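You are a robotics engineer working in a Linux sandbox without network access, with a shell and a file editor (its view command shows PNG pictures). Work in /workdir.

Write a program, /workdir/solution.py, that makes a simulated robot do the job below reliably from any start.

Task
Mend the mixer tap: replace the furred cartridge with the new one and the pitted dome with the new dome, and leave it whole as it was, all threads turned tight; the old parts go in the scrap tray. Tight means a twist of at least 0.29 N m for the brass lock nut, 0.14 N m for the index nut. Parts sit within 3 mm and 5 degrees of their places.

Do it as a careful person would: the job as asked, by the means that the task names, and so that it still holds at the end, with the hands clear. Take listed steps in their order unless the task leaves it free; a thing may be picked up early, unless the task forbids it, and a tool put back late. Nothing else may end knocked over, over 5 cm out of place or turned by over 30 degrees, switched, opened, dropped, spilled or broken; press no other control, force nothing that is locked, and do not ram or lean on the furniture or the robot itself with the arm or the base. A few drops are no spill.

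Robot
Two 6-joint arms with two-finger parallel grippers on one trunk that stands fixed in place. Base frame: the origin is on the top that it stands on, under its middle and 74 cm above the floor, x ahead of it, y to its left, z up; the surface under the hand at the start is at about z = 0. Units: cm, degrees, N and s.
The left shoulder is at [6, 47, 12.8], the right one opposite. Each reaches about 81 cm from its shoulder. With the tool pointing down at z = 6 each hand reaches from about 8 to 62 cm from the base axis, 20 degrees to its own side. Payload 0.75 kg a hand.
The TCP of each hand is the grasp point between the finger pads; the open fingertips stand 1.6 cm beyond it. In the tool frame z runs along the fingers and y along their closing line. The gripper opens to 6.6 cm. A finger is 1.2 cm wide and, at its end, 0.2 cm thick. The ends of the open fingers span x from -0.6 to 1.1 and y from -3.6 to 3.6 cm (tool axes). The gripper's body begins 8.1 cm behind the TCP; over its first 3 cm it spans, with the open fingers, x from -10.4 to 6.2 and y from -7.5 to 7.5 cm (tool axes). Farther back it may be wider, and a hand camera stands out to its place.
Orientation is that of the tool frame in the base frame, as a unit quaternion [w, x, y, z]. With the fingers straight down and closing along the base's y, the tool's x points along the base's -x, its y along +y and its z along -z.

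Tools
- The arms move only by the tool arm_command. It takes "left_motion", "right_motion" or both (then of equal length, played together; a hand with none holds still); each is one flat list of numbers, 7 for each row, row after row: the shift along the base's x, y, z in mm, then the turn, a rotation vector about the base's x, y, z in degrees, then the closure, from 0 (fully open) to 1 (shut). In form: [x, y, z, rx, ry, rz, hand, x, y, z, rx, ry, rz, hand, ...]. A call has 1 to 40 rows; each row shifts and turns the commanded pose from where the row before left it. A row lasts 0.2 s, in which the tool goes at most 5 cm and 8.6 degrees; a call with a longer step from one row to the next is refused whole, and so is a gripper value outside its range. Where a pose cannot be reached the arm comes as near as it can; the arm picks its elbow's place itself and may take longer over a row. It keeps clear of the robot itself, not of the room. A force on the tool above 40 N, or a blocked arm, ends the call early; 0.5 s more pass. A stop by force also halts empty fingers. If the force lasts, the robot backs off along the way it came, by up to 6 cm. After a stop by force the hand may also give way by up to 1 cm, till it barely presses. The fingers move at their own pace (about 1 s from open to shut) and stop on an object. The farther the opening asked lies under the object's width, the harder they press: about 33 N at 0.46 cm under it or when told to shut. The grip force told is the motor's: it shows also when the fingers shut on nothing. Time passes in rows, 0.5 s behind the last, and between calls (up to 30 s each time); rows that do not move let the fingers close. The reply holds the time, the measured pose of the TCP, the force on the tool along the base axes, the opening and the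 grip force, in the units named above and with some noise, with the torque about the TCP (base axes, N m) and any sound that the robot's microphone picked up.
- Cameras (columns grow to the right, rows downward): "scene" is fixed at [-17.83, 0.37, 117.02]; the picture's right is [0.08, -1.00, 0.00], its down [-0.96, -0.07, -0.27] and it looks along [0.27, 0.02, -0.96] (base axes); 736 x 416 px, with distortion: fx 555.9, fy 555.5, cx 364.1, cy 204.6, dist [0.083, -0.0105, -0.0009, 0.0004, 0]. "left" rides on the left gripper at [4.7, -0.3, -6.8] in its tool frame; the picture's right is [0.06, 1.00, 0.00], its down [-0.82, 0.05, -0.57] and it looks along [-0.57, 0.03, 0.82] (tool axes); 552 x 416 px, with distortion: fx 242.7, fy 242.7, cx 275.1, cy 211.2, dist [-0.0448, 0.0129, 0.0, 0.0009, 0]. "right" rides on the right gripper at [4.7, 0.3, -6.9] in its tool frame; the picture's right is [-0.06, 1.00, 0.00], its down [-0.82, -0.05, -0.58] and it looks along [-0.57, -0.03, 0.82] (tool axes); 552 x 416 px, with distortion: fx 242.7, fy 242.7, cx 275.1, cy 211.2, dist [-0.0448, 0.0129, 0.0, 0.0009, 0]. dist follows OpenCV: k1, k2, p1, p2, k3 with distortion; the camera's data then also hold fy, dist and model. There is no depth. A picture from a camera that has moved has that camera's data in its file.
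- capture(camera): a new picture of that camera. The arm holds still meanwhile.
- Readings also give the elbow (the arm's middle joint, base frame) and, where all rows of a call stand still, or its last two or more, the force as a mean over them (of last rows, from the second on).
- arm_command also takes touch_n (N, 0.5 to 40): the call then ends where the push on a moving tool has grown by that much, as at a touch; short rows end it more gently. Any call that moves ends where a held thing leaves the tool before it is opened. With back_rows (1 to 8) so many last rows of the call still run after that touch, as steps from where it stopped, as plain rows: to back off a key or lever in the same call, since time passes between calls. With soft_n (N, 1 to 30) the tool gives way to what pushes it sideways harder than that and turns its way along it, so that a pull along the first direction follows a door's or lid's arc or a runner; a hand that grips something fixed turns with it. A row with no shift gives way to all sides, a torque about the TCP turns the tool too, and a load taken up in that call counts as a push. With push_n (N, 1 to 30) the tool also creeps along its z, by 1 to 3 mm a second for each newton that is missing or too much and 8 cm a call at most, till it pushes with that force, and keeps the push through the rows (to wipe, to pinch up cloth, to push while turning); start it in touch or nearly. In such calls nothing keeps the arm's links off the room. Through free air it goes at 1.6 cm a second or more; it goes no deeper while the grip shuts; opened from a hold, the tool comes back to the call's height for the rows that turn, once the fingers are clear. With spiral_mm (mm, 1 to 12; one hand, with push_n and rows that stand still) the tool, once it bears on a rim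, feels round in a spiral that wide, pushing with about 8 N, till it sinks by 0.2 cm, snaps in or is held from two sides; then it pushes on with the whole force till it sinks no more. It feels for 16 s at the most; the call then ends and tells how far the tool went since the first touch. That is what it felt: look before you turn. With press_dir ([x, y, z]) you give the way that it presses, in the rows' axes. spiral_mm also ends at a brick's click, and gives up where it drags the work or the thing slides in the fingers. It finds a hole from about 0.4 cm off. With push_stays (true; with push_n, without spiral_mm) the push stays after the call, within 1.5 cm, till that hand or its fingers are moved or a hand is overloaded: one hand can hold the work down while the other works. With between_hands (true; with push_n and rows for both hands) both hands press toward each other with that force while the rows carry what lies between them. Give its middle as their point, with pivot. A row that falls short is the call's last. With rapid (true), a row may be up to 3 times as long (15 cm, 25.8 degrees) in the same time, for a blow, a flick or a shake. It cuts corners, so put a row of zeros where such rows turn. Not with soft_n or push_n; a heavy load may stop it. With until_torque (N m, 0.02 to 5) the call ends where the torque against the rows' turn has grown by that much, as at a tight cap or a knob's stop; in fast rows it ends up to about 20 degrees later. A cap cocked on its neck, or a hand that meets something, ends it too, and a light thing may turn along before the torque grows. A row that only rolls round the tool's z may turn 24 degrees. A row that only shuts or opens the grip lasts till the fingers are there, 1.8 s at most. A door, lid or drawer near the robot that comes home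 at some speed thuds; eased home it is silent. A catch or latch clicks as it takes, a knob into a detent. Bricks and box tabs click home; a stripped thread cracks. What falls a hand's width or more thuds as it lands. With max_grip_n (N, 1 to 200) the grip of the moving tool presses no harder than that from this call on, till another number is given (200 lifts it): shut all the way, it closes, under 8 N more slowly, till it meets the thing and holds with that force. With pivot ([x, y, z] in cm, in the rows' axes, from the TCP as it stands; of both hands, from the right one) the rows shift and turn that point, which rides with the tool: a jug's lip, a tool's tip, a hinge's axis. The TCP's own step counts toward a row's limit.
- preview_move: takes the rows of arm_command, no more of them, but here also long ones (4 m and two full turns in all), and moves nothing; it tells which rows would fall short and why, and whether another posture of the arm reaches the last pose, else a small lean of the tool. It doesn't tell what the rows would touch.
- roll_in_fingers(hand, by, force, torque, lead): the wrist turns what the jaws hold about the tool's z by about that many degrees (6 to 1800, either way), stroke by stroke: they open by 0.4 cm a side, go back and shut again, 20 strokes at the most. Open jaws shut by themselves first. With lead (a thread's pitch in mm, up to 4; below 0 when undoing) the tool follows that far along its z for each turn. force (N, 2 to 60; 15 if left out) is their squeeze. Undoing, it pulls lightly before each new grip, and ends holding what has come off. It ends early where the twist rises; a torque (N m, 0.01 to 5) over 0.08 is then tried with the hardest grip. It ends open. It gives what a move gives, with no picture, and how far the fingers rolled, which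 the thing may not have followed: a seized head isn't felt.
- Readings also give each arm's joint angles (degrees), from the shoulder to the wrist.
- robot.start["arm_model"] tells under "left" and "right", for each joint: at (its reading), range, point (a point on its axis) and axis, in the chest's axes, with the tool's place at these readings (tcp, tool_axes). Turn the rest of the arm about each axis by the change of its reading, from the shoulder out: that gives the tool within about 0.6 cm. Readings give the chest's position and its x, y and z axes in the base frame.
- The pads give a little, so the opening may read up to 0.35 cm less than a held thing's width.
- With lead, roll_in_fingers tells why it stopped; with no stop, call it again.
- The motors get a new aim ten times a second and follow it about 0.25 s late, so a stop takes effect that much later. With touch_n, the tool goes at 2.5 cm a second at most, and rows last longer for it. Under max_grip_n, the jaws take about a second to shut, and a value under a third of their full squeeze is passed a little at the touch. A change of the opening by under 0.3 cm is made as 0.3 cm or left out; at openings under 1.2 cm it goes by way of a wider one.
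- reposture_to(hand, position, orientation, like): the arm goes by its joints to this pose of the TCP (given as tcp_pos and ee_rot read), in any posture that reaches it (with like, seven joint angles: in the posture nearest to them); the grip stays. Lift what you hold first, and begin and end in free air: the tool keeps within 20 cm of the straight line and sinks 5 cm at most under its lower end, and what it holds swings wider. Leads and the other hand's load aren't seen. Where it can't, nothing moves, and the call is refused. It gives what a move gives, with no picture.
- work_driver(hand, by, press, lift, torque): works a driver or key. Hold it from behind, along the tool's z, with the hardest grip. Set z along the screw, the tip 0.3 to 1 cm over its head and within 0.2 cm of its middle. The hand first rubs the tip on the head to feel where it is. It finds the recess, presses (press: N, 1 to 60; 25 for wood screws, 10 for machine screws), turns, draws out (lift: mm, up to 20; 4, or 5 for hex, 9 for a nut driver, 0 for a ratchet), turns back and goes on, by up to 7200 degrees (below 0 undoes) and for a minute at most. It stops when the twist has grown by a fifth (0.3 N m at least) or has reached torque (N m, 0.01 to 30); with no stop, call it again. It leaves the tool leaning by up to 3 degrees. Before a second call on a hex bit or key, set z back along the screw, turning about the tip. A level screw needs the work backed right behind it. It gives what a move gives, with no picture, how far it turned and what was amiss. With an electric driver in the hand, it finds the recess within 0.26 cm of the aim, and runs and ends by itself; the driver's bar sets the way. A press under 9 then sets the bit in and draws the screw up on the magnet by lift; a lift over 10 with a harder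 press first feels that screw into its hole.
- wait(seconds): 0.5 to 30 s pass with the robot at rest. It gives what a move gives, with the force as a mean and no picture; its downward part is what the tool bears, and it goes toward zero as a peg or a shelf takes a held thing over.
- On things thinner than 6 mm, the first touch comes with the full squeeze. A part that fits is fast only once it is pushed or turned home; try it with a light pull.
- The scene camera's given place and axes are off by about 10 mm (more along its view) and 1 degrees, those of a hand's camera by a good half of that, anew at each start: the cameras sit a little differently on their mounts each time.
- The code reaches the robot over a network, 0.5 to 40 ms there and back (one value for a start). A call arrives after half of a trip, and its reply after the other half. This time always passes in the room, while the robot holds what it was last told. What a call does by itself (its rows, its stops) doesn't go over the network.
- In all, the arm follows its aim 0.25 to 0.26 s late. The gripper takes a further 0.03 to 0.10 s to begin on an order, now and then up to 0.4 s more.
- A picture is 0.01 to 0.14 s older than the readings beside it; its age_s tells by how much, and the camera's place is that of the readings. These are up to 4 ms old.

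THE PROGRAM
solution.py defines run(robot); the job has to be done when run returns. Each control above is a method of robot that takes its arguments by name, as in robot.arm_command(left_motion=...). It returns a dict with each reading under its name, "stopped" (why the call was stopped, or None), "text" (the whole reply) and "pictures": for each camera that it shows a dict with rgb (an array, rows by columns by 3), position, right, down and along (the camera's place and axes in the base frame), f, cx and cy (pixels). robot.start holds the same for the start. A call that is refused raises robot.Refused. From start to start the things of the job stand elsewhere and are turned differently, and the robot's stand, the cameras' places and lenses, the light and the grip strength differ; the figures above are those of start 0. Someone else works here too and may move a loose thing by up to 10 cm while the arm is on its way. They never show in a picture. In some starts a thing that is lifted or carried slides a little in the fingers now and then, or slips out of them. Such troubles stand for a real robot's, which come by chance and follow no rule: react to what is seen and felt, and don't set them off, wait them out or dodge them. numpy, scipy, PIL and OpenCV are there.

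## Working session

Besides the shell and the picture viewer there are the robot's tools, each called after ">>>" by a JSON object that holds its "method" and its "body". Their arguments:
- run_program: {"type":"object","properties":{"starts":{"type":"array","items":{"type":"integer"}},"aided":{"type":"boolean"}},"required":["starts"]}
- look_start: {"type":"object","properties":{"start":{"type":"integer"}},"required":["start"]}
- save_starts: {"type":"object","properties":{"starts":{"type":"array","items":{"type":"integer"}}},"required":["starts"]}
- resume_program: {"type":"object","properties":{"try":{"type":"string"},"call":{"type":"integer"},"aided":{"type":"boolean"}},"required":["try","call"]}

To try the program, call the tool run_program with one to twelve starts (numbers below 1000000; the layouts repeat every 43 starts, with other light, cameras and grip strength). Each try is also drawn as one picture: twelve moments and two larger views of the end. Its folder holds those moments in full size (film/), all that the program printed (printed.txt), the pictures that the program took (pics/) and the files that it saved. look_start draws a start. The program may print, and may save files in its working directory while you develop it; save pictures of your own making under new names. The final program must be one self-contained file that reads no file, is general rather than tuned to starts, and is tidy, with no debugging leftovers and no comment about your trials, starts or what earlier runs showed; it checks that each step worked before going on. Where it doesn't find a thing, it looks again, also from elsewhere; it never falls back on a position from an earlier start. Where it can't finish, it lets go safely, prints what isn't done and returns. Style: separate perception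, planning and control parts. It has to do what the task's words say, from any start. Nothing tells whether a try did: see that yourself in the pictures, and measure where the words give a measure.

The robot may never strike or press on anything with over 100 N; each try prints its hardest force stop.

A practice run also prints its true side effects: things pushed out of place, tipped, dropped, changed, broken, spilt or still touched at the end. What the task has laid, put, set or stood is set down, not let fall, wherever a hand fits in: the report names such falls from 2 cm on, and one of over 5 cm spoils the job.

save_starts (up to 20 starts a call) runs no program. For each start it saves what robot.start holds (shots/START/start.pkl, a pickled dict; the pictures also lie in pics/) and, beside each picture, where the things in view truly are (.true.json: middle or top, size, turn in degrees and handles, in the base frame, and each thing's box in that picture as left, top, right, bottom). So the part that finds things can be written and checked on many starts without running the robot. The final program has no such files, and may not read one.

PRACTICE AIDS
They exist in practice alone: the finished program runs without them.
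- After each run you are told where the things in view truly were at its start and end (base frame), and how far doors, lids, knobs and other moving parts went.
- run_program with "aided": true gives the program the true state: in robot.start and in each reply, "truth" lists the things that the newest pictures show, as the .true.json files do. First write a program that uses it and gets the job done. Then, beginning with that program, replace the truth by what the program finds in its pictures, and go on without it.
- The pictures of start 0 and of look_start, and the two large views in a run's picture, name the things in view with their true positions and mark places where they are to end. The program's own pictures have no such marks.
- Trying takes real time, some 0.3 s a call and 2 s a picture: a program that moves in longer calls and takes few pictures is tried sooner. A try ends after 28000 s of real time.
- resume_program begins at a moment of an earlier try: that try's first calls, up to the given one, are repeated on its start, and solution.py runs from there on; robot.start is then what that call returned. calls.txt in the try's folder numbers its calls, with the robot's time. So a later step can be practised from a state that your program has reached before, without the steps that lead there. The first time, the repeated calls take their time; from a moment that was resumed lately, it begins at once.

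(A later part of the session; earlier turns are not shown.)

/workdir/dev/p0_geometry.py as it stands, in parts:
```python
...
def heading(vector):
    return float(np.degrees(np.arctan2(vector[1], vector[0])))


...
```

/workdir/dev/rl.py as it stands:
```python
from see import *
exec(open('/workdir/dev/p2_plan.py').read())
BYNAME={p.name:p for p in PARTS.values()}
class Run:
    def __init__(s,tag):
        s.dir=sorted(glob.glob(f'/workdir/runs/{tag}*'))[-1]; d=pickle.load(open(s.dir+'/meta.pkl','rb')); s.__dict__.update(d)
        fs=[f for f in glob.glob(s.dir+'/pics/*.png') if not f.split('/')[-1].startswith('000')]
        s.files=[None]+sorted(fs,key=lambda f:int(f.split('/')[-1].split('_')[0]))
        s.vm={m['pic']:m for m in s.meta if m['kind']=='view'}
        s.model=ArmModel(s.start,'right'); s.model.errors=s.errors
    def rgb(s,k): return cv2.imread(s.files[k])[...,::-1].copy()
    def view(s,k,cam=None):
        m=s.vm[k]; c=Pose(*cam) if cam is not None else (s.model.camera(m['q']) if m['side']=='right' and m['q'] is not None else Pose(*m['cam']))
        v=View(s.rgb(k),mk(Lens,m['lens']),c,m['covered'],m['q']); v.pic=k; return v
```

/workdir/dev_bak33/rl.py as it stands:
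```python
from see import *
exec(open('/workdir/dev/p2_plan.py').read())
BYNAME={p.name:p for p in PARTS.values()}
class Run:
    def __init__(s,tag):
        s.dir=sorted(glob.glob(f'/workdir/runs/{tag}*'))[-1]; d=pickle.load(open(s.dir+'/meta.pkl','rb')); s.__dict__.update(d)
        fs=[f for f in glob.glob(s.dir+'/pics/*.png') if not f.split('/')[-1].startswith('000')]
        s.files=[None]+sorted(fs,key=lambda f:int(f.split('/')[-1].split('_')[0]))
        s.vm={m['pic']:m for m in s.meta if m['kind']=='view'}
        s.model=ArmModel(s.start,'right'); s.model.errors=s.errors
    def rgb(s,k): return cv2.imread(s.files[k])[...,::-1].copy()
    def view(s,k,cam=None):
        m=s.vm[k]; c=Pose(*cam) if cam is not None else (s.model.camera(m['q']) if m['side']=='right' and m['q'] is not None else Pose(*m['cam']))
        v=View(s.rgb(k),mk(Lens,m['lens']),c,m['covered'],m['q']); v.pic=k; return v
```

>>> {"method": "run_program", "body": {"starts": [0,12,36,39,40,41,44,56], "aided": true}}

```text
start 0: the program ran to its end; ended at 1591 s after 1517 calls; force stops 0; side effects: mixer lever is still touched; picture: runs/038_start0/film.png
truly, at the start (base frame, cm): new cartridge middle [7.4, -9.0, 5.0], turned -125.0 degrees; new dome middle [33.2, -14.1, 2.2], turned -94.0 degrees; tap lever middle [17.3, -2.0, 19.0], turned -150.0 degrees; index nut middle [19.0, -5.0, 20.5], turned -150.0 degrees; pitted dome middle [19.0, -5.0, 15.1], turned -150.0 degrees; mixer scrap top [26.5, -38.0, 0.4], turned -91.0 degrees; tap leaflet middle [41.9, 30.2, 13.3], turned -86.0 degrees; scrap tray middle [26.5, -38.0, 1.3], turned -91.0 degrees; large float middle [0.0, -29.0, 1.3], turned -79.0 degrees
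truly, at the end (base frame, cm): new cartridge middle [19.0, -5.0, 15.6], turned -72.0 degrees; new dome middle [18.9, -5.0, 15.1], turned -93.0 degrees; tap lever middle [31.5, -20.2, 2.6], turned 137.0 degrees; index nut middle [15.9, -23.6, 0.8], turned -76.0 degrees; furred cartridge middle [23.2, -34.8, 5.4], turned 139.0 degrees; pitted dome middle [28.5, -40.3, 2.6], turned -172.0 degrees; scrap tray middle [26.5, -38.0, 1.3], turned -91.0 degrees; large float middle [0.0, -29.0, 1.3], turned -79.0 degrees; tap leaflet middle [41.9, 30.2, 13.3], turned -86.0 degrees; tap grease tub middle [59.0, -50.0, 2.4], turned -86.0 degrees; tap grease lid middle [59.0, -50.0, 4.2], turned -86.0 degrees
Test drop; trying again.
Test drop; trying again.
Test drop; trying again.
Test drop; trying again.
Test drop; trying again.
The lock nut is tightened to about 0.47 N m.
Test drop; trying again.
Test drop; trying again.
The lever doesn't go onto the tap; trying again.
The lever meets something before it stands; trying again.
The lever meets something before it stands; trying again.
Stopped: the lever meets something before it stands. Not done: fitting the lever, tightening the index nut, checking the scrap tray.
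The hand could not be brought clear: the lever meets something before it stands.

start 12: the program ran to its end; ended at 1747 s after 1638 calls; force stops 0; side effects: mixer lever is still touched; picture: runs/038_start12/film.png
truly, at the start (base frame, cm): new cartridge middle [19.9, -21.7, 5.0], turned -28.0 degrees; new dome middle [41.1, -22.1, 2.2], turned 114.0 degrees; tap lever middle [27.3, -2.0, 19.0], turned -150.0 degrees; index nut middle [29.0, -5.0, 20.5], turned -150.0 degrees; pitted dome middle [29.0, -5.0, 15.1], turned -150.0 degrees; mixer scrap top [24.1, -38.1, 0.4], turned -68.0 degrees; scrap tray middle [24.1, -38.1, 1.3], turned -68.0 degrees; large float middle [10.0, -29.0, 1.3], turned -79.0 degrees; tap leaflet middle [50.6, 15.5, 13.3], turned -88.0 degrees
truly, at the end (base frame, cm): new cartridge middle [29.0, -5.0, 15.6], turned 8.0 degrees; new dome middle [28.9, -5.1, 15.1], turned 138.0 degrees; tap lever middle [40.1, -20.6, 3.1], turned 128.0 degrees; index nut middle [14.1, -7.0, 0.8], turned -47.0 degrees; furred cartridge middle [25.7, -34.1, 5.4], turned -158.0 degrees; pitted dome middle [22.9, -40.9, 2.6], turned -151.0 degrees; mixer scrap top [24.1, -38.1, 0.4], turned -68.0 degrees; scrap tray middle [24.1, -38.1, 1.3], turned -68.0 degrees; large float middle [10.0, -29.0, 1.3], turned -79.0 degrees; tap leaflet middle [50.6, 15.5, 13.3], turned -88.0 degrees; tap grease tub middle [69.0, -50.0, 2.4], turned -86.0 degrees; tap grease lid middle [69.0, -50.0, 4.2], turned -86.0 degrees
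Test drop; trying again.
Test drop; trying again.
Test drop; trying again.
Test drop; trying again.
Test drop; trying again.
The lock nut is tightened to about 0.52 N m.
Test drop; trying again.
Test drop; trying again.
The lever doesn't point the way it did; trying again.
The part left the fingers; trying again.
The lever doesn't go onto the tap; trying again.
Stopped: the lever meets something before it stands. Not done: fitting the lever, tightening the index nut, checking the scrap tray.
The hand could not be brought clear: the lever meets something before it stands.

start 36: the program ran to its end; ended at 561 s after 454 calls; force stops 0; side effects: none; picture: runs/038_start36/film.png
truly, at the start (base frame, cm): new cartridge middle [24.1, -12.5, 5.0], turned -162.0 degrees; new dome middle [41.9, -0.7, 2.2], turned -167.0 degrees; tap lever middle [17.3, 3.0, 19.0], turned -150.0 degrees; index nut middle [19.0, 0.0, 20.5], turned -150.0 degrees; pitted dome middle [19.0, 0.0, 15.1], turned -150.0 degrees; mixer scrap top [13.2, -26.3, 0.4], turned -76.0 degrees; tap leaflet middle [40.1, 38.6, 13.3], turned -103.0 degrees; scrap tray middle [13.2, -26.3, 1.3], turned -76.0 degrees; tap grease lid middle [59.0, -45.0, 4.2], turned -86.0 degrees; large float middle [0.0, -24.0, 1.3], turned -79.0 degrees
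truly, at the end (base frame, cm): new cartridge middle [24.1, -12.5, 5.0], turned -162.0 degrees; new dome middle [41.9, -0.7, 2.2], turned -167.0 degrees; tap lever middle [17.3, 3.0, 19.0], turned -150.0 degrees; index nut middle [38.7, -12.7, 0.8], turned -16.0 degrees; pitted dome middle [19.0, 0.0, 15.1], turned -150.0 degrees; mixer scrap top [13.2, -26.3, 0.4], turned -76.0 degrees; tap leaflet middle [40.1, 38.6, 13.3], turned -103.0 degrees; easing oil cap middle [61.0, -58.0, 15.2], turned -103.0 degrees; tap grease lid middle [59.0, -45.0, 4.2], turned -86.0 degrees; easing oil can middle [61.0, -58.0, 8.0], turned -103.0 degrees; scrap tray middle [13.2, -26.3, 1.3], turned -76.0 degrees; tap grease tub middle [59.0, -45.0, 2.4], turned -86.0 degrees
The part left the fingers; trying again.
The index nut is not to be seen; trying again.
The index nut is not to be seen; trying again.
The index nut is not to be seen; trying again.
Stopped: the index nut is not to be seen. Not done: taking off the index nut, taking off the lever, scrapping the pitted dome, taking off the lock nut, scrapping the furred cartridge, fitting the new cartridge, tightening the lock nut, fitting the new dome, fitting the lever, tightening the index nut, checking the scrap tray.

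start 39: the program ran to its end; ended at 1483 s after 1363 calls; force stops 0; side effects: none; picture: runs/038_start39/film.png
truly, at the start (base frame, cm): new cartridge middle [39.3, -4.2, 5.0], turned -111.0 degrees; new dome middle [19.3, -14.5, 2.2], turned -105.0 degrees; tap lever middle [12.3, 3.0, 19.0], turned -150.0 degrees; index nut middle [14.0, 0.0, 20.5], turned -150.0 degrees; pitted dome middle [14.0, 0.0, 15.1], turned -150.0 degrees; mixer scrap top [17.3, -27.2, 0.4], turned 95.0 degrees; tap leaflet middle [37.4, 37.1, 13.3], turned -83.0 degrees; scrap tray middle [17.3, -27.2, 1.3], turned 95.0 degrees; tap grease lid middle [54.0, -45.0, 4.2], turned -86.0 degrees
truly, at the end (base frame, cm): new dome middle [14.0, -0.1, 15.1], turned -115.0 degrees; tap lever middle [12.3, 3.0, 19.0], turned -150.0 degrees; index nut middle [14.0, 0.0, 20.5], turned 29.0 degrees; furred cartridge middle [14.0, -24.4, 5.4], turned -96.0 degrees; pitted dome middle [19.7, -29.0, 2.6], turned 174.0 degrees; mixer scrap top [17.3, -27.2, 0.4], turned 95.0 degrees; tap leaflet middle [37.4, 37.1, 13.3], turned -83.0 degrees; easing oil cap middle [56.0, -58.0, 15.2], turned -103.0 degrees; tap grease lid middle [54.0, -45.0, 4.2], turned -86.0 degrees; easing oil can middle [56.0, -58.0, 8.0], turned -103.0 degrees; tap grease tub middle [54.0, -45.0, 2.4], turned -86.0 degrees; scrap tray middle [17.3, -27.2, 1.3], turned 95.0 degrees
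Test drop; trying again.
Test drop; trying again.
Test drop; trying again.
Test drop; trying again.
Test drop; trying again.
The lock nut is tightened to about 0.56 N m.
Test drop; trying again.
Test drop; trying again.
Test drop; trying again.
The index nut is tightened to about 0.23 N m.
The tap is mended.

start 40: the program ran to its end; ended at 1576 s after 1464 calls; force stops 0; side effects: none; picture: runs/038_start40/film.png
truly, at the start (base frame, cm): new cartridge middle [43.9, -16.6, 5.0], turned 129.0 degrees; new dome middle [11.1, -6.4, 2.2], turned -102.0 degrees; tap lever middle [22.3, 3.0, 19.0], turned -150.0 degrees; index nut middle [24.0, 0.0, 20.5], turned -150.0 degrees; pitted dome middle [24.0, 0.0, 15.1], turned -150.0 degrees; mixer scrap top [19.7, -26.7, 0.4], turned -112.0 degrees; scrap tray middle [19.7, -26.7, 1.3], turned -112.0 degrees; tap leaflet middle [51.2, 33.7, 13.3], turned -71.0 degrees; large float middle [5.0, -24.0, 1.3], turned -79.0 degrees
truly, at the end (base frame, cm): new dome middle [24.0, -0.1, 15.1], turned -117.0 degrees; tap lever middle [22.3, 3.0, 19.0], turned -150.0 degrees; index nut middle [24.0, 0.0, 20.5], turned 67.0 degrees; furred cartridge middle [17.9, -22.7, 5.4], turned 22.0 degrees; pitted dome middle [21.0, -29.4, 2.6], turned 170.0 degrees; mixer scrap top [19.7, -26.6, 0.4], turned -112.0 degrees; tap leaflet middle [51.2, 33.7, 13.3], turned -71.0 degrees; scrap tray middle [19.7, -26.6, 1.3], turned -112.0 degrees; easing oil cap middle [66.0, -58.0, 15.2], turned -103.0 degrees
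Test drop; trying again.
Test drop; trying again.
Test drop; trying again.
Test drop; trying again.
Test drop; trying again.
The lock nut is tightened to about 0.60 N m.
Test drop; trying again.
Test drop; trying again.
Test drop; trying again.
The index nut is tightened to about 0.23 N m.
The tap is mended.

start 41: the program ran to its end; ended at 1617 s after 1527 calls; force stops 0; side effects: none; picture: runs/038_start41/film.png
truly, at the start (base frame, cm): new cartridge middle [21.8, -14.9, 5.0], turned -109.0 degrees; new dome middle [47.3, -13.8, 2.2], turned -57.0 degrees; tap lever middle [22.3, 3.0, 19.0], turned -150.0 degrees; index nut middle [24.0, 0.0, 20.5], turned -150.0 degrees; pitted dome middle [24.0, 0.0, 15.1], turned -150.0 degrees; mixer scrap top [21.5, -28.2, 0.4], turned -114.0 degrees; tap leaflet middle [40.6, 40.4, 13.3], turned -94.0 degrees; scrap tray middle [21.5, -28.2, 1.3], turned -114.0 degrees; large float middle [5.0, -24.0, 1.3], turned -79.0 degrees
truly, at the end (base frame, cm): new dome middle [24.0, 0.0, 15.1], turned -15.0 degrees; tap lever middle [22.2, 2.9, 19.0], turned -149.0 degrees; index nut middle [24.0, 0.0, 20.5], turned 71.0 degrees; furred cartridge middle [19.9, -24.0, 5.4], turned -157.0 degrees; pitted dome middle [22.7, -31.1, 2.6], turned 156.0 degrees; mixer scrap top [21.5, -28.2, 0.4], turned -114.0 degrees; tap leaflet middle [40.6, 40.4, 13.3], turned -94.0 degrees; scrap tray middle [21.5, -28.2, 1.3], turned -114.0 degrees; easing oil cap middle [66.0, -58.0, 15.2], turned -103.0 degrees
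Test drop; trying again.
Test drop; trying again.
Test drop; trying again.
Test drop; trying again.
Test drop; trying again.
The lock nut is tightened to about 0.60 N m.
Test drop; trying again.
Test drop; trying again.
The lever doesn't sit right in the fingers; trying again.
Test drop; trying again.
The index nut is tightened to about 0.23 N m.
The tap is mended.

start 44: the program ran to its end; ended at 1782 s after 1615 calls; force stops 0; side effects: none; picture: runs/038_start44/film.png
truly, at the start (base frame, cm): new cartridge middle [30.6, 12.4, 5.0], turned 169.0 degrees; new dome middle [37.1, -9.6, 2.2], turned -168.0 degrees; tap lever middle [22.3, 3.0, 19.0], turned -150.0 degrees; index nut middle [24.0, 0.0, 20.5], turned -150.0 degrees; pitted dome middle [24.0, 0.0, 15.1], turned -150.0 degrees; mixer scrap top [25.5, -28.1, 0.4], turned -77.0 degrees; tap leaflet middle [40.4, 41.1, 13.3], turned -85.0 degrees; scrap tray middle [25.5, -28.1, 1.3], turned -77.0 degrees; large float middle [5.0, -24.0, 1.3], turned -79.0 degrees
truly, at the end (base frame, cm): new cartridge middle [24.0, 0.0, 15.6], turned -9.0 degrees; new dome middle [24.0, -0.1, 15.1], turned -161.0 degrees; brass lock nut middle [24.0, 0.0, 14.7], turned 140.0 degrees; tap lever middle [22.2, 2.9, 19.0], turned -149.0 degrees; index nut middle [24.0, 0.0, 20.5], turned 64.0 degrees; furred cartridge middle [27.8, -24.4, 5.4], turned 115.0 degrees; pitted dome middle [23.9, -30.7, 2.6], turned -159.0 degrees; mixer scrap top [25.5, -28.1, 0.4], turned -77.0 degrees; tap leaflet middle [40.4, 41.1, 13.3], turned -85.0 degrees; scrap tray middle [25.5, -28.1, 1.3], turned -77.0 degrees; easing oil cap middle [66.0, -58.0, 15.2], turned -103.0 degrees
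Test drop; trying again.
Test drop; trying again.
Test drop; trying again.
Test drop; trying again.
The new cartridge doesn't stand upright on the tap; trying again.
Test drop; trying again.
The lock nut is tightened to about 0.47 N m.
Test drop; trying again.
Test drop; trying again.
Test drop; trying again.
The index nut is tightened to about 0.26 N m.
The tap is mended.

start 56: the program ran to its end; ended at 945 s after 805 calls; force stops 0; side effects: none; picture: runs/038_start56/film.png
truly, at the start (base frame, cm): new cartridge middle [32.0, 10.9, 5.0], turned 52.0 degrees; new dome middle [18.8, -0.1, 2.2], turned -117.0 degrees; tap lever middle [32.3, -2.0, 19.0], turned -150.0 degrees; index nut middle [34.0, -5.0, 20.5], turned -150.0 degrees; pitted dome middle [34.0, -5.0, 15.1], turned -150.0 degrees; mixer scrap top [40.9, -22.5, 0.4], turned -82.0 degrees; tap leaflet middle [52.3, 33.4, 13.3], turned -110.0 degrees; large float middle [15.0, -29.0, 1.3], turned -79.0 degrees; scrap tray middle [40.9, -22.5, 1.3], turned -82.0 degrees
truly, at the end (base frame, cm): new cartridge middle [34.7, -5.6, 17.9], turned 73.0 degrees; new dome middle [18.8, -0.1, 2.2], turned -117.0 degrees; brass lock nut middle [25.5, -21.7, 1.7], turned 3.0 degrees; tap lever middle [8.2, -16.0, 1.7], turned 172.0 degrees; index nut middle [18.8, -12.4, 0.8], turned -55.0 degrees; furred cartridge middle [37.3, -19.7, 5.4], turned -157.0 degrees; pitted dome middle [43.2, -24.3, 2.6], turned -147.0 degrees; mixer scrap top [40.9, -22.5, 0.4], turned -82.0 degrees; tap leaflet middle [52.3, 33.4, 13.3], turned -110.0 degrees; large float middle [15.0, -29.0, 1.3], turned -79.0 degrees; small float middle [7.0, -65.0, 1.1], turned -7.0 degrees
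Test drop; trying again.
Test drop; trying again.
Test drop; trying again.
Test drop; trying again.
Something is in the way of the fingers at the new cartridge; trying again.
Something is in the way of the fingers at the new cartridge; trying again.
Something is in the way of the fingers at the new cartridge; trying again.
Stopped: something is in the way of the fingers at the new cartridge. Not done: fitting the new cartridge, tightening the lock nut, fitting the new dome, fitting the lever, tightening the index nut, checking the scrap tray.
```

```bash
cd /workdir/runs; awk '$1>=125 && $1<=235' 038_start36/log.txt | cut -c1-200 | head -50; n=$(grep -m1 "left the fingers" 038_start36/log.txt | awk '{print $1}'); awk -v n=$n '$1>=n-16 && $1<=n+4' 038_start36/steps.txt | cut -c1-140
```

```text
 131    close 30.00 -> 2.27
 147    close 30.00 -> 2.27
 160    close 30.00 -> 2.27
 167    slide [19.06 -0.39 23.76]/y51/t1 7.00 -> -0.25 p [19.08 -0.39 24.01] F [-2.9 -9.9 -5.5]
 170   inspect -> None index nut hold [ 0.   -0.01  2.17] pitch 0.2 s0.80 TRUE [19.1  0.  22.2] tilt 0 err [-0.01 -0.05 -0.06]
 170  > park
 174   > set_down [ 36. -15.   0.] -152.34
 176    TEXT arm_command ['heard: thud', 'stopped in row 10 (right hand): the held thing left the tool; the commanded pose is now the measured one']
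 176    !! TROUBLE in set_down the part left the fingers p [ 35.79 -14.96  11.79] w 0.0
 176  > free_hand
 181  > pick index nut
 181   > locate index nut
 184       find 24 index nut [[ 23.68 -12.23   0.01]/0 s0.00, [ 23.97 -13.5    0.  ]/0 s0.00, [ 24.56 -12.58  -0.  ]/-0 s0.00]
 187       find 25 index nut [[ 22.79 -12.86  -0.  ]/0 s0.00]
 190       find 26 index nut [[ 24.61 -12.99   0.  ]/-0 s0.00]
 195       find 27 index nut [[ 62.89 -58.55  -0.  ]/0 s0.00]
 198       find 28 index nut [[ 25.99 -11.16  -0.  ]/-0 s0.00, [21.73 19.4   0.02]/-0 s0.00, [ 24.48 -10.19  -0.  ]/0 s0.00]
 201       find 29 index nut [[30.59 18.16  0.01]/0 s0.00]
 204       find 30 index nut [[  1.71 -23.21   0.  ]/0 s0.00, [ -2.22 -24.63   0.  ]/-0 s0.00, [ -0.41 -22.05  -0.  ]/0 s0.00]
 207       find 31 index nut [[ 24.7  -12.76  -0.  ]/0 s0.00, [ 24.17 -11.3    0.  ]/-0 s0.00, [ 25.5  -11.86  -0.01]/-0 s0.00]
 210       find 32 index nut [[ -1.09 -23.63  -0.  ]/-0 s0.00, [ -1.3  -23.98  -0.  ]/-0 s0.00, [  0.4  -25.99   0.  ]/0 s0.00]
 213       find 33 index nut [[ 24.47 -12.84   0.01]/0 s0.00, [ 24.18 -12.9    0.  ]/0 s0.00, [24.02 -9.63 -0.01]/0 s0.00]
 216       find 34 index nut [[ 16.93 -19.96  -0.  ]/0 s0.00, [ 24.2  -13.04  -0.  ]/-0 s0.00, [ 23.92 -13.04   0.  ]/-0 s0.00]
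 219       find 35 index nut []
 223       find 36 index nut []
 227       find 37 index nut []
 231       find 38 index nut [[ 23.58 -12.55  -0.  ]/-0 s0.00, [ 12.83 -21.18  -0.  ]/0 s0.00, [ 26.6  -12.99   0.01]/-0 s0.00]
 234       find 39 index nut [[ 24.06 -13.59  -0.  ]/0 s0.00, [ 23.14 -11.96  -0.01]/-0 s0.00]
160 r unscrew/_grip_again/shut_on/close [18.97 -0.31 22.18] j6 116 F [-1.1 -3.9  0.2] tw -0.06 w 2.27 lag [-0.01 -1.13 -0.42 -0.34 -0.28  0.
161 r fetch/detach/unscrew/lean [18.97 -0.31 22.19] j6 116 F [ -2.3  -8.6 -10.9] tw -0.00 w 2.27 lag [-0.04 -1.17 -1.58 -0.13  0.62  0.04]
162 r detach/unscrew/roll/roll [19.   -0.33 22.37] j6 70 F [-1.7 -4.1 -1.9] tw -0.02 w 2.27 lag [-0.04 -1.4  -0.86 -0.03 -0.04 -0.56]
163 r detach/unscrew/roll/roll [19.05 -0.32 22.57] j6 23 F [0.3 1.8 0.3] tw -0.06 w 2.27 lag [-0.07 -1.39 -0.46  0.16 -0.25 -0.56]
164 r fetch/detach/unscrew/press [19.06 -0.39 22.86] j6 22 F [-2.2 -6.2 -4.1] tw -0.05 w 2.27 lag [-0.04 -1.14 -0.9   0.18 -0.04 -0.12]
165 r unscrew/rises/slide/lean [19.02 -0.51 23.24] j6 22 F [-3.2 -9.5 -5.6] tw 0.00 w 2.27 lag [-0.07 -0.6  -0.94 -0.05  0.01  0.02]
166 r unscrew/rises/slide/lean [19.05 -0.44 23.48] j6 22 F [-2.8 -9.3 -5.5] tw 0.01 w 2.27 lag [-0.13 -0.64 -1.08  0.1   0.02  0.  ]
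167 r unscrew/rises/slide/lean [19.08 -0.39 24.01] j6 22 F [-2.9 -9.9 -5.5] tw 0.02 w 2.27 lag [-0.1  -0.99 -0.3   0.11 -0.36 -0.01]
168 r carry/carry/glide/travel [19.08 -0.34 24.31] j6 22 F [ -3.8 -11.   -5.1] tw 0.01 w 2.27 lag [-0.11 -0.81 -0.61  0.1  -0.06 -0.01]
169 r inspect/look/picture/rest [19.08 -0.34 24.31] j6 22 F [ -2.6 -10.5  -5.4] tw -0.02 w 2.27 lag [-0.11 -0.81 -0.61  0.1  -0.06 -0.01]
171 r park/look_at/go/anchor [19.06 -0.33 24.39] j6 22 F [-0.6  1.5  0.4] tw 0.02 w 2.27 lag [-0.05 -1.19 -0.35 -0.01 -0.13 -0.02]
172 r look_at/go/glide/travel [ 44.6  -26.48  24.77] j6 -20 F [-7.2 -3.1 -4. ] tw -0.08 w 2.27 lag [-0.08 -0.53 -0.63  0.07 -0.48 -0.19]
173 r look_at/look/picture/rest [ 44.61 -26.46  24.76] j6 -20 F [-6.8 -2.2 -3.7] tw -0.04 w 2.27 lag [-0.06 -0.61 -0.54 -0.02 -0.55 -0.09]
175 r set_down/go/glide/travel [ 35.94 -14.86  24.81] j6 1 F [-5.  -5.9 -4.6] tw 0.03 w 2.27 lag [ 0.   -0.33 -1.    0.05  0.19  0.2 ]
176 r set_down/go/glide/travel [ 35.79 -14.96  11.79] j6 1 F [-0.6  0.5  2.3] tw -0.05 w 0.00 lag [ -0.38   3.69   6.43   0.12 -10.66  -0.4 
177 r persist/free_hand/release/relax [ 35.78 -14.93  11.77] j6 1 F [ 0.4  0.1 -3.5] tw 0.01 w 0.00 lag [-0.03 -1.11 -0.29 -0.06 -0.08 -0.01
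178 r free_hand/release/open/rest [ 35.85 -14.86  12.  ] j6 1 F [ 2.5  2.9 -1.7] tw 0.05 w 4.00 lag [-0.03 -0.78 -0.34 -0.06  0.27 -0.01]
179 r free_hand/go/glide/travel [ 36.01 -14.7   24.85] j6 1 F [-5.7 -6.1 -3.3] tw 0.02 w 4.00 lag [-0.05 -0.03  0.34  0.03 -0.1   0.19]
180 r persist/free_hand/go/anchor [ 35.97 -14.69  24.93] j6 1 F [0.3 2.2 0.4] tw -0.01 w 4.00 lag [-0.03 -1.2  -0.15 -0.1  -0.47 -0.03]
```

```bash
cd /workdir/runs; for s in 0 12; do echo == $s; n=$(grep "install lever" 038_start$s/log.txt | awk '{print $1}'); awk -v n=$n '$1>=n' 038_start$s/log.txt | grep -v "  find " | cut -c1-190 | awk '/slide/ {c++; if (c>6) next} !/slide|inspect/ {c=0} /inspect/ {if (c>6) next} {print}' | head -75; done
```

```text
== 0
 980    see_on_tap new dome -> [19.01 -5.29 12.88]/121 s0.40 TRUE [19.  -5.1 12.9] tilt 0 err [ 0.02  0.11 -0.02]
 980 > install lever
 980  > pick lever
 980   > locate lever
 985   plan_pick right lever [ 40.16 -25.16  -0.01]/33 -> [ 40.16 -25.16   1.99]/y33/t0 room 7.6
 985   > grip lever [ 40.16 -25.16  -0.01]/33 [ 40.16 -25.16   1.99]/y33/t0
 990    measure lever [ 40.16 -25.16  -0.01]/33 3.00 -> [ 40.05 -25.08  -0.01]/33 TRUE [ 40.11 -24.98   0.  ] tilt 0 err [-0.04  0.2  -0.01]
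 999    slide [ 40.05 -25.08   1.99]/y33/t0 4.00 -> -0.04 p [ 40.09 -25.13   1.95] F [2.2 1.  2.9]
1004    close 30.00 -> 4.32
1007   inspect -> None lever hold [-0.06 -0.02  1.83] pitch 0.0 s0.46 TRUE [ 40.11 -24.98   3.9 ] tilt 0 err [-0.03  0.19 -0.03]
1007  > mount lever
1012   inspect -> None lever hold [-0.06 -0.01  1.85] pitch 0.3 s0.61 TRUE [18.98 -5.06 22.1 ] tilt 1 err [0.02 0.06 0.  ]
1013   DROP lever foot [-0.07  0.12 21.85]
1015   !! TROUBLE in mount test drop p [18.89 -5.18 23.57] w 5.33
1015  > free_hand
1018  > detach lever
1018   > grip_on_tap lever 120.82
1032    see_on_tap lever -> [19.08 -5.14 17.94]/123 s0.58 TRUE [18.87 -4.82 16.6 ] tilt 15 err [ 0.23 -0.03  1.34]
1043    slide [18.98 -5.29 19.94]/y-239/t0 4.00 -> -0.13 p [18.92 -5.3  19.81] F [2.8 6.2 3.1]
1044    close 30.00 -> 4.32
1050   slide [18.91 -5.33 21.3 ]/y-239/t0 30.00 -> -0.00 p [18.98 -5.33 21.31] F [-1.7 -4.1 -6.4]
1053   inspect -> None lever hold [ 0.05 -0.    0.96] pitch 13.7 s0.57 TRUE [18.82 -4.85 19.9 ] tilt 14 err [ 0.15 -0.25  2.16]
1053  > mount lever
1053   > lower_onto_tap 120.82
1057    inspect -> None lever hold [ 0.05 -0.02  0.96] pitch 13.8 s0.59 TRUE [19.12 -4.99 22.  ] tilt 1 err [-0.08  0.02  0.02]
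1065    settle failed [-0.08  0.03  0.11]
1071    slide [19.07 -5.46 20.75]/y-236/t14 6.00 -> -0.11 p [19.02 -5.58 20.64] F [0.  0.3 0.2]
1080    slide [19.07 -5.46 17.75]/y-236/t14 8.00 -> 1.10 p [19.11 -5.49 18.85] F [ 0.4  2.5 11.8]
1088    slide [19.07 -5.46 22.05]/y-236/t14 25.00 -> -0.10 p [19.01 -5.45 22.15] F [-2.7 -5.9 -4.9]
1090    inspect -> None lever hold [ 0.07 -0.03  0.95] pitch 14.3 s0.59 TRUE [18.98 -5.06 21.2 ] tilt 0 err [-0.01  0.05  0.02]
1098    slide [19.05 -5.45 20.74]/y-236/t14 6.00 -> 0.03 p [19.07 -5.44 20.77] F [2.7 6.6 1.1]
1108    slide [19.05 -5.45 17.74]/y-236/t14 8.00 -> 1.11 p [19.1  -5.49 18.85] F [ 1.9  1.2 11.7]
1116    slide [19.05 -5.45 22.04]/y-236/t14 25.00 -> -0.20 p [19.06 -5.43 22.24] F [-3.3 -7.  -4.7]
1118    inspect -> None lever hold [ 0.06 -0.03  0.97] pitch 14.7 s0.60 TRUE [19.08 -5.06 21.3 ] tilt 0 err [-0.07  0.09 -0.01]
1126    settle failed [ 0.05  0.11 -0.11]
1136    slide [19.22 -5.46 20.75]/y-236/t15 6.00 -> -0.11 p [19.23 -5.43 20.64] F [4.3 7.3 1.7]
1145    slide [19.07 -5.46 17.75]/y-236/t15 8.00 -> 1.09 p [19.08 -5.47 18.85] F [ 0.6 -0.4 11.3]
1154    slide [19.22 -5.46 22.05]/y-236/t15 25.00 -> -0.26 p [19.2  -5.42 22.31] F [-1.4 -3.1 -5.3]
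1156    inspect -> None lever hold [ 0.06 -0.04  0.97] pitch 15.2 s0.62 TRUE [19.18 -4.96 21.4 ] tilt 1 err [-0.03 -0.   -0.04]
1171    slide [19.07 -5.32 20.75]/y-236/t15 6.00 -> -0.46 p [19.14 -5.43 20.3 ] F [-0.5 -0.8 -0.8]
1179    slide [19.07 -5.47 17.75]/y-236/t15 8.00 -> 1.11 p [19.07 -5.5  18.86] F [ 0.8  1.5 12.5]
1189    slide [19.07 -5.32 22.05]/y-236/t15 25.00 -> -0.35 p [19.05 -5.24 22.4 ] F [ 1.7  3.4 -2.1]
1191    inspect -> None lever hold [ 0.06 -0.03  0.97] pitch 15.3 s0.62 TRUE [18.98 -4.76 21.5 ] tilt 0 err [ 0.01  0.01 -0.05]
1199    settle failed [ 0.07  0.08 -0.01]
1205    slide [18.92 -5.48 20.75]/y-236/t15 6.00 -> 0.01 p [18.9  -5.51 20.76] F [0.5 1.  1.5]
1215    slide [19.07 -5.48 17.75]/y-236/t15 8.00 -> 1.12 p [19.06 -5.51 18.86] F [ 1.1  1.7 12.1]
1224    slide [18.92 -5.48 22.05]/y-236/t15 25.00 -> -0.06 p [18.95 -5.48 22.11] F [-0.9 -3.3 -5.4]
1226    inspect -> None lever hold [ 0.06 -0.03  0.97] pitch 15.7 s0.62 TRUE [18.88 -5.06 21.2 ] tilt 1 err [-0.01  0.06 -0.04]
1234    settle failed [ 0.06  0.08 -0.07]
1242    slide [19.07 -5.63 20.75]/y-236/t16 6.00 -> -0.23 p [19.1  -5.75 20.52] F [0.9 1.6 2.5]
1251    slide [19.07 -5.48 17.75]/y-236/t16 8.00 -> 1.10 p [19.12 -5.52 18.85] F [ 2.4  3.4 12.6]
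1260    slide [19.07 -5.63 22.05]/y-236/t16 25.00 -> 0.02 p [19.06 -5.61 22.03] F [-3.7 -5.9 -4. ]
1262    inspect -> None lever hold [ 0.05 -0.01  0.96] pitch 15.9 s0.63 TRUE [18.98 -5.16 21.1 ] tilt 0 err [-0.    0.03 -0.01]
1275    slide [19.39 -5.48 20.74]/y-236/t16 6.00 -> -0.22 p [19.33 -5.56 20.52] F [-0.3  1.   2. ]
1283    slide [19.09 -5.48 17.74]/y-236/t16 8.00 -> 1.12 p [19.05 -5.47 18.86] F [-1.7  0.7 11.5]
1291    slide [19.39 -5.48 22.04]/y-236/t16 25.00 -> 0.03 p [19.42 -5.45 22.01] F [-3.1 -6.7 -5.1]
1293    inspect -> None lever hold [ 0.06 -0.03  0.97] pitch 16.5 s0.63 TRUE [19.38 -5.06 21.  ] tilt 1 err [-0.03  0.09  0.05]
1465    !! TROUBLE in lower_onto_tap the lever doesn't go onto the tap p [19.28 -5.75 22.  ] w 4.32
1465  > free_hand
1465   > park
1470    > set_down [ 29. -23.   0.] 46.26
1474     inspect -> None lever hold [ 0.06 -0.02  0.97] pitch 18.0 s0.38 TRUE [ 29.05 -22.72   3.6 ] tilt 1 err [ 0.01  0.12 -0.  ]
1478     slide [ 28.83 -23.17  -0.06]/y49/t18 3.00 -> 1.85 p [ 28.97 -22.99   1.79] F [-0.7 -0.6  8. ]
1478     !! TROUBLE in set_down the lever meets something before it stands p [ 28.97 -22.99   1.79] w 4.32
1478  > free_hand
1478   > park
1483    > set_down [ 29. -23.   0.] 46.26
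1487     inspect -> None lever hold [ 0.03 -0.05  0.89] pitch 16.5 s0.34 TRUE [ 28.95 -22.82   3.4 ] tilt 1 err [-0.    0.07  0.06]
1490     slide [ 28.82 -23.13  -0.14]/y48/t17 3.00 -> 1.94 p [ 28.99 -22.95   1.81] F [0.3 0.1 8.3]
1490     !! TROUBLE in set_down the lever meets something before it stands p [ 28.99 -22.95   1.81] w 4.32
1490  > free_hand
1490   > park
1495    > set_down [ 29. -23.   0.] 46.26
1499     inspect -> None lever hold [ 0.05 -0.01  1.06] pitch 23.9 s0.37 TRUE [ 29.02 -22.57   2.  ] tilt 8 err [-0.16 -0.08  1.16]
1504     slide [ 28.78 -23.31  -0.01]/y56/t24 3.00 -> 1.83 p [ 28.91 -23.34   1.82] F [-7.3 -8.2 11.3]
== 12
1066    see_on_tap new dome -> [28.92 -5.03 12.8 ]/120 s0.46 TRUE [28.9 -5.1 12.9] tilt 0 err [ 0.08  0.11 -0.1 ]
1066 > install lever
1066  > pick lever
1066   > locate lever
1071   plan_pick right lever [  8.05 -16.89   0.03]/165 -> [  8.05 -16.89   2.03]/y-220/t0 room 4.3
1071   > grip lever [  8.05 -16.89   0.03]/165 [  8.05 -16.89   2.03]/y-220/t0
1076    measure lever [  8.05 -16.89   0.03]/165 3.00 -> [  8.02 -16.87  -0.08]/165 TRUE [  8.15 -16.93   0.  ] tilt 0 err [-0.06  0.11 -0.08]
1084    slide [  8.02 -16.87   1.92]/y-220/t0 4.00 -> -0.04 p [  8.08 -16.88   1.88] F [-0.2  0.8  2.2]
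1092    settle failed [0.   0.12 0.28]
1093    close 30.00 -> 4.32
1096   inspect -> None lever hold [ 0.02 -0.    1.75] pitch 0.9 s0.74 TRUE [  8.15 -17.03   4.  ] tilt 0 err [-0.14  0.03 -0.08]
1096  > mount lever
1101   inspect -> None lever hold [0.07 0.01 1.63] pitch 0.5 s0.68 TRUE [29.08 -4.86 21.9 ] tilt 0 err [-0.01 -0.07  0.01]
1107   DROP lever foot [-0.07 -0.1  20.95]
1109   !! TROUBLE in mount test drop p [28.97 -5.15 22.69] w 5.33
1109  > free_hand
1112  > detach lever
1112   > grip_on_tap lever 119.52
1127    see_on_tap lever -> [28.99 -4.9  18.03]/129 s0.63 TRUE [28.93 -4.89 16.5 ] tilt 15 err [0.12 0.03 1.53]
1135    slide [28.94 -5.04 20.03]/y-240/t0 4.00 -> 0.03 p [28.99 -5.02 20.06] F [5.7 9.5 2.2]
1136    close 30.00 -> 4.30
1141   slide [28.97 -5.04 21.55]/y-240/t0 30.00 -> -0.12 p [28.88 -5.12 21.67] F [ -5.6 -10.1  -5.7]
1144   inspect -> None lever hold [0.09 0.01 1.26] pitch 14.8 s0.59 TRUE [28.83 -4.99 19.9 ] tilt 15 err [ 0.23 -0.23  2.29]
1144  > mount lever
1144   > lower_onto_tap 119.52
1148    inspect -> None lever hold [0.1  0.02 1.24] pitch 14.8 s0.61 TRUE [29.07 -5.12 21.7 ] tilt 1 err [-0.01  0.    0.15]
1156    slide [29.07 -5.23 21.02]/y-246/t15 6.00 -> -0.07 p [29.05 -5.24 20.95] F [3.8 6.2 0.4]
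1168    slide [29.07 -5.23 18.02]/y-246/t15 8.00 -> 0.75 p [29.08 -5.26 18.77] F [ 0.6  1.4 12.7]
1170   > sits lever
1174    see_on_tap lever -> [29.   -5.05 17.36]/123 s0.49 TRUE [29.03 -5.03 17.4 ] tilt 0 err [ 0.04  0.01 -0.04]
1174    !! TROUBLE in sits the lever doesn't point the way it did p [29.23 -5.19 22.85] w 6.01
1174  > free_hand
1178  > detach lever
1178   > grip_on_tap lever 119.52
1183    see_on_tap lever -> [28.98 -5.02 17.34]/121 s0.63 TRUE [29.03 -5.03 17.4 ] tilt 0 err [ 0.01  0.04 -0.06]
1193    slide [28.94 -5.04 19.3 ]/y-240/t0 4.00 -> 0.04 p [28.93 -5.14 19.34] F [5.5 9.5 2.3]
1201    close 30.00 -> 4.34
1205   slide [28.97 -5.11 20.86]/y-240/t0 30.00 -> 0.02 p [28.94 -5.18 20.84] F [-3.  -5.1 -4.7]
1206   TEXT arm_command ['stopped in row 6 (right hand): the held thing left the tool; the commanded pose is now the measured one']
1206   !! TROUBLE in detach the part left the fingers p [28.96 -5.26 23.38] w 0.0
1206  > free_hand
1211  > detach lever
1211   > grip_on_tap lever 119.52
1224    see_on_tap lever -> [28.89 -5.03 18.04]/127 s0.33 TRUE [28.84 -5.04 17.2 ] tilt 15 err [0.11 0.05 0.84]
1234    slide [28.94 -5.04 20.04]/y-240/t0 4.00 -> -0.18 p [28.94 -4.97 19.87] F [4.  9.9 2.4]
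1243    close 30.00 -> 4.25
1247   slide [28.86 -5.05 21.38]/y-241/t1 30.00 -> 0.03 p [28.83 -5.06 21.35] F [-5.3 -9.1 -6.3]
1250   inspect -> None lever hold [0.1  0.   1.07] pitch 5.4 s0.42 TRUE [28.74 -5.14 20.6 ] tilt 14 err [ 0.15 -0.03  1.56]
1250  > mount lever
1250   > lower_onto_tap 119.52
1254    inspect -> None lever hold [ 0.09 -0.    1.07] pitch 5.0 s0.41 TRUE [28.87 -4.97 21.  ] tilt 13 err [0.12 0.05 0.81]
1262    settle failed [0.12 0.03 0.11]
1267    slide [28.95 -5.04 20.87]/y-258/t5 6.00 -> -0.11 p [28.97 -5.04 20.76] F [4.7 8.  1.9]
1275    slide [28.95 -5.04 17.87]/y-258/t5 10.00 -> 1.85 p [28.84 -5.08 19.72] F [-1.   0.4 13.5]
1282    slide [28.95 -5.04 22.17]/y-258/t5 25.00 -> 0.01 p [28.82 -5.02 22.16] F [-0.6 -1.8 -3.5]
1284    inspect -> None lever hold [0.25 0.04 0.73] pitch 10.8 s0.42 TRUE [28.87 -4.97 20.4 ] tilt 11 err [ 0.08 -0.16  1.01]
1296    slide [28.97 -4.92 20.56]/y-258/t11 6.00 -> -0.02 p [28.9  -4.98 20.55] F [1.  1.5 2.2]
1303    slide [28.97 -4.92 17.56]/y-258/t11 10.00 -> 2.14 p [28.88 -5.07 19.71] F [ 1.5  2.2 14.1]
1309    slide [28.97 -4.92 21.86]/y-258/t11 25.00 -> 0.01 p [28.9  -5.01 21.86] F [-5.3 -8.4 -4.6]
1311    inspect -> None lever hold [0.15 0.03 0.95] pitch 10.6 s0.44 TRUE [28.87 -5.07 20.6 ] tilt 11 err [0.05 0.12 0.28]
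1602    !! TROUBLE in lower_onto_tap the lever doesn't go onto the tap p [28.93 -5.11 21.68] w 4.07
1602  > free_hand
1602   > park
1607    > set_down [ 37. -23.   0.] 37.66
1611     inspect -> None lever hold [ 0.1  -0.06  0.5 ] pitch 18.3 s0.40 TRUE [ 37.12 -22.87   2.8 ] tilt 3 err [-0.21  0.    0.43]
1619     settle failed [-0.26 -0.18 -0.29]
1620     slide [ 36.94 -23.02  -0.49]/y22/t19 3.00 -> 2.50 p [ 37.07 -22.93   2.01] F [ 9.4  6.8 13.3]
1620     !! TROUBLE in set_down the lever meets something before it stands p [ 37.07 -22.93   2.01] w 4.07
1620 > free_hand
1620  > park
1625   > set_down [ 37. -23.   0.] 37.65
1629    inspect -> None lever hold [ 0.1  -0.06  0.49] pitch 18.3 s0.38 TRUE [ 37.08 -22.92   3.6 ] tilt 1 err [-0.19 -0.03  0.05]
1638    slide [ 36.94 -23.02  -0.5 ]/y22/t19 3.00 -> 2.50 p [ 37.1  -22.85   2.  ] F [-1.   0.6 17.4]
1638    !! TROUBLE in set_down the lever meets something before it stands p [ 37.1  -22.85   2.  ] w 4.07
1638 END t 1747.3 real 1793 cpu 60 mem 228
```

```bash
cd /workdir/runs; n=$(grep "DROP new cart" 038_start56/log.txt | awk '{print $1}'); awk -v n=$n '$1>=n' 038_start56/log.txt | cut -c1-200 | head -30; n=$(grep -m1 "in the way" 038_start56/log.txt | awk '{print $1}'); awk -v n=$n '$1>=n-14 && $1<=n+2' 038_start56/steps.txt | cut -c1-160; cd ../dev; ./G 8 'find_leaning' 200; python3 - <<'E'
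import sys; sys.path.insert(0,'.')
from rl import *
R=Run('038_start12')
for m in R.meta:
    if m['kind']=='ontap' and m['shape']=='lever': print(m['pic'],'%.1f'%heading(m['res'][0][0][1][:,0]),'%.2f'%m['res'][0][1],[(t['yaw']+270,t['tilt']) for t in R.vm[m['pic']]['truth'] if 'lever' in t['name']])
E
```

```text
 732   DROP new cartridge foot [-0.04 -0.06 14.54]
 734   !! TROUBLE in mount test drop p [34.5  -4.94 20.03] w 4.33
 734  > free_hand
 737  > detach new cartridge
 740   > grip_on_tap new cartridge 56.91
 745    see_on_tap new cartridge -> [34.16 -3.83 10.49]/121 s0.33 TRUE [34.7 -5.6 12.5] tilt 13 err [-0.65  0.63 -2.01]
 751    slide [34.1  -3.85 16.1 ]/y57/t0 4.00 -> 3.12 p [34.17 -3.87 19.22] F [ 0.4  2.9 15.4]
 751    !! TROUBLE in grip_on_tap something is in the way of the fingers at the new cartridge p [34.17 -3.87 19.22] w 5.02
 751  > free_hand
 755  > detach new cartridge
 755   > grip_on_tap new cartridge 56.91
 765    see_on_tap new cartridge -> [34.23 -3.86 10.88]/121 s0.40 TRUE [34.7 -5.6 12.5] tilt 13 err [-0.57  0.59 -1.62]
 773    slide [34.1  -3.85 16.38]/y57/t0 4.00 -> 2.83 p [34.13 -3.84 19.21] F [4.2 7.5 8.6]
 773    !! TROUBLE in grip_on_tap something is in the way of the fingers at the new cartridge p [34.13 -3.84 19.21] w 5.02
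 773  > free_hand
 777  > detach new cartridge
 777   > grip_on_tap new cartridge 56.91
 781    see_on_tap new cartridge -> [34.19 -3.83 10.55]/121 s0.29 TRUE [34.7 -5.6 12.5] tilt 13 err [-0.61  0.62 -1.95]
 786    slide [34.1  -3.85 16.1 ]/y57/t0 4.00 -> 3.18 p [34.08 -3.76 19.28] F [2.4 7.5 8.5]
 786    !! TROUBLE in grip_on_tap something is in the way of the fingers at the new cartridge p [34.08 -3.76 19.28] w 5.02
 786  > free_hand
 790  > detach new cartridge
 790   > grip_on_tap new cartridge 56.91
 794    see_on_tap new cartridge -> [34.24 -3.84 10.5 ]/121 s0.29 TRUE [34.7 -5.6 12.5] tilt 13 err [-0.57  0.61 -2.  ]
 798    slide [34.1  -3.85 16.1 ]/y57/t0 4.00 -> 3.13 p [34.19 -3.83 19.23] F [-1.1 -2.6  8. ]
 798    !! TROUBLE in grip_on_tap something is in the way of the fingers at the new cartridge p [34.19 -3.83 19.23] w 5.02
 798 > free_hand
 805 END t 944.6 real 856 cpu 43 mem 227
737 l free_hand/go/glide/travel [34.4  -4.89 27.3 ] j6 19 F [-6.4  9.6 -6. ] tw -0.04 w 5.55 lag [-0.03 -0.2  -1.91  0.25  0.5  -0.38]
738 l retreat/go/glide/travel [34.22 -4.72 35.95] j6 18 F [-5.4  7.1 -6.6] tw -0.07 w 5.55 lag [ 0.21  2.08 -6.3  -0.17  2.59 -0.7 ]
739 l retreat/go/glide/travel [29.93 47.04 36.7 ] j6 3 F [-3.1  0.2 -4.9] tw -0.09 w 5.55 lag [ 0.28 -0.01 -0.56  0.02 -0.16 -0.61]
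740 l retreat/go/glide/travel [29.41 47.09 36.9 ] j6 2 F [ 4.9 -0.4  4.4] tw -0.04 w 5.55 lag [ 0.2  -0.5  -0.35 -0.32  0.13 -0.21]
741 r detach/grip_on_tap/open/rest [ 30.04 -47.14  35.97] j6 -2 F [-2.3  1.  -2.6] tw 0.01 w 5.02 lag [-0.01 -0.27 -0.87  0.06  0.46 -0.17]
742 r grip_on_tap/go/glide/travel [33.91 -4.21 35.54] j6 -3 F [-3.9 -7.9 -6.3] tw 0.07 w 5.02 lag [-0.07  1.64 -4.96  0.18  1.86 -0.06]
743 r grip_on_tap/go/glide/travel [34.01 -3.8  25.69] j6 -3 F [-6.1 -8.5 -4.4] tw 0.06 w 5.02 lag [-0.22 -0.23 -1.35  0.16  0.4   0.11]
744 r see_on_tap/look/picture/rest [34.01 -3.8  25.69] j6 -3 F [-5.1 -8.1 -4.6] tw 0.05 w 5.02 lag [-0.22 -0.23 -1.35  0.16  0.4   0.11]
746 r settle/settle/glide/travel [34.17 -3.68 19.56] j6 -2 F [-0.3  0.2  2. ] tw 0.06 w 5.02 lag [-0.21 -0.14 -0.54 -0.02  0.17  0.02]
747 r settle/settle/nudge/travel [34.13 -3.79 19.29] j6 -2 F [2.5 4.7 4.5] tw 0.07 w 5.02 lag [-0.19 -0.36 -0.67 -0.09  0.72  0.02]
748 r settle/settle/glide/travel [34.02 -3.97 19.47] j6 -2 F [ 0.2  0.7 -3.6] tw 0.08 w 5.02 lag [-0.21 -1.96 -1.   -0.15 -0.15  0.02]
749 r settle/settle/nudge/travel [34.11 -3.82 19.47] j6 -2 F [ 2.5  3.3 -0.3] tw 0.11 w 5.02 lag [-0.19 -1.96 -0.99 -0.24  0.1   0.02]
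750 r grip_on_tap/_come_down_and_shut/slide/lean [34.18 -3.84 19.25] j6 -2 F [ 6.7 11.3  5.6] tw 0.01 w 5.02 lag [-0.06 -1.17 -0.82 -0.1   0.66 -0.09]
751 r grip_on_tap/_come_down_and_shut/slide/lean [34.17 -3.87 19.22] j6 -2 F [ 0.4  2.9 15.4] tw -0.04 w 5.02 lag [-0.09  0.71 -0.38  0.16  0.31 -0.1 ]
752 r persist/free_hand/release/relax [34.18 -3.86 19.22] j6 -2 F [4.2 6.4 5.5] tw -0.06 w 5.02 lag [-0.14 -1.   -0.8   0.03  0.12 -0.08]
753 r free_hand/release/open/rest [34.18 -3.76 19.21] j6 -2 F [4.5 6.9 3.3] tw -0.01 w 6.23 lag [-0.17 -0.96 -0.87 -0.07  0.42 -0.08]
== 038_start0
 496    find_leaning [45, 46, 47] [19.06 -5.07 13.18]/122 s0.54 tilt 18 dir -110 mid [18.53 -6.49 17.94] [([18.6, -6.2, 17.9], 17)]
 602    find_leaning [57, 58, 59] [18.97 -5.36 12.95]/121 s0.66 tilt 11 dir 40 mid [19.72 -4.72 17.86] [([19.7, -4.5, 17.9], 12)]
== 038_start12
 551    find_leaning [45, 46, 47] [29.37 -4.93  9.97]/119 s0.06 tilt 8 dir 180 mid [28.69 -4.93 14.93] []
 670    find_leaning [60, 61, 62] [28.92 -5.01 13.22]/120 s0.74 tilt 6 dir 17 mid [29.43 -4.85 18.19] [([29.5, -4.8, 18.2], 7)]
== 038_start36
== 038_start39
 233    find_leaning [27, 28, 29] [13.98 -0.36 18.76]/120 s0.56 tilt 8 dir 109 mid [13.93 -0.21 19.95] [([12.3, 3.1, 19.9], 8)]
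 530    find_leaning [47, 48, 49] [13.91 -0.34 13.19]/120 s0.59 tilt 3 dir 126 mid [13.76 -0.14 18.19] [([13.8, 0.2, 18.3], 3)]
 630    find_leaning [59, 60, 61] [13.99 -0.3  13.17]/120 s0.65 tilt 2 dir 143 mid [13.84 -0.18 18.17] [([13.9, 0.1, 18.2], 2)]
== 038_start40
 561    find_leaning [45, 46, 47] [23.93  0.48 13.  ]/123 s0.57 tilt 17 dir -88 mid [23.98 -0.95 17.79] [([24.0, -1.2, 17.9], 16)]
 673    find_leaning [57, 58, 59] [23.94  0.24 13.32]/122 s0.65 tilt 1 dir -77 mid [23.97  0.12 18.32] [([24.0, -0.1, 18.4], 1)]
1112    find_leaning [84, 85, 86] [24.03  0.18 18.67]/122 s0.56 tilt 9 dir 123 mid [23.93  0.34 19.86] [([22.2, 3.1, 20.0], 8)]
== 038_start41
 560    find_leaning [45, 46, 47] [24.04 -0.09 13.27]/121 s0.55 tilt 4 dir -84 mid [24.09 -0.47 18.25] [([24.1, -0.4, 18.3], 5)]
 667    find_leaning [57, 58, 59] [24.02 -0.12 13.33]/121 s0.72 tilt 6 dir 65 mid [24.23  0.33 18.3 ] [([24.2, 0.4, 18.3], 6)]
1134    find_leaning [85, 86, 87] [24.21 -0.41 19.54]/118 s0.54 tilt 40 dir 122 mid [23.79  0.25 20.46] [([22.4, 3.0, 18.7], 40)]
== 038_start44
 247    find_leaning [27, 28, 29] [24.13 -0.15 18.83]/124 s0.54 tilt 14 dir 104 mid [24.05  0.14 20.  ] [([22.1, 3.1, 19.7], 15)]
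 577    find_leaning [47, 48, 49] [24.21 -0.17 13.12]/120 s0.62 tilt 6 dir 152 mid [23.76  0.07 18.09] [([23.7, 0.2, 18.2], 5)]
 795    find_leaning [76, 77, 78] [24.1  -0.07 13.18]/123 s0.43 tilt 25 dir -103 mid [23.62 -2.16 17.7 ] [([23.5, -2.1, 17.7], 31)]
 814    find_leaning [79, 80, 81] [24.15  0.09 13.4 ]/124 s0.57 tilt 28 dir -103 mid [23.62 -2.18 17.82] [([23.5, -2.1, 17.7], 31)]
1251    find_leaning [106, 107, 108] [24.13 -0.09 18.77]/112 s0.53 tilt 15 dir 118 mid [23.98  0.18 19.93] [([22.6, 3.4, 19.6], 15)]
== 038_start56
  80    find_leaning [21, 22, 23] [33.76 -4.15 19.69]/121 s0.71 tilt 2 dir -148 mid [33.74 -4.17 20.49] [([34.0, -5.0, 20.5], 0)]
 596    find_leaning [49, 50, 51] [33.54 -4.33 12.95]/121 s0.49 tilt 11 dir 45 mid [34.2  -3.67 17.86] [([34.4, -4.5, 18.2], 8)]
26 119.0 0.60 [(120.0, 0)]
27 120.5 0.67 [(121.0, 0)]
88 127.1 0.41 [(126.0, 15)]
89 125.6 0.42 [(126.0, 15)]
90 129.0 0.63 [(126.0, 15)]
93 122.8 0.49 [(122.0, 0)]
94 121.4 0.63 [(122.0, 0)]
95 113.6 0.27 [(135.0, 15)]
96 113.2 0.31 [(135.0, 15)]
97 126.6 0.33 [(135.0, 15)]
```

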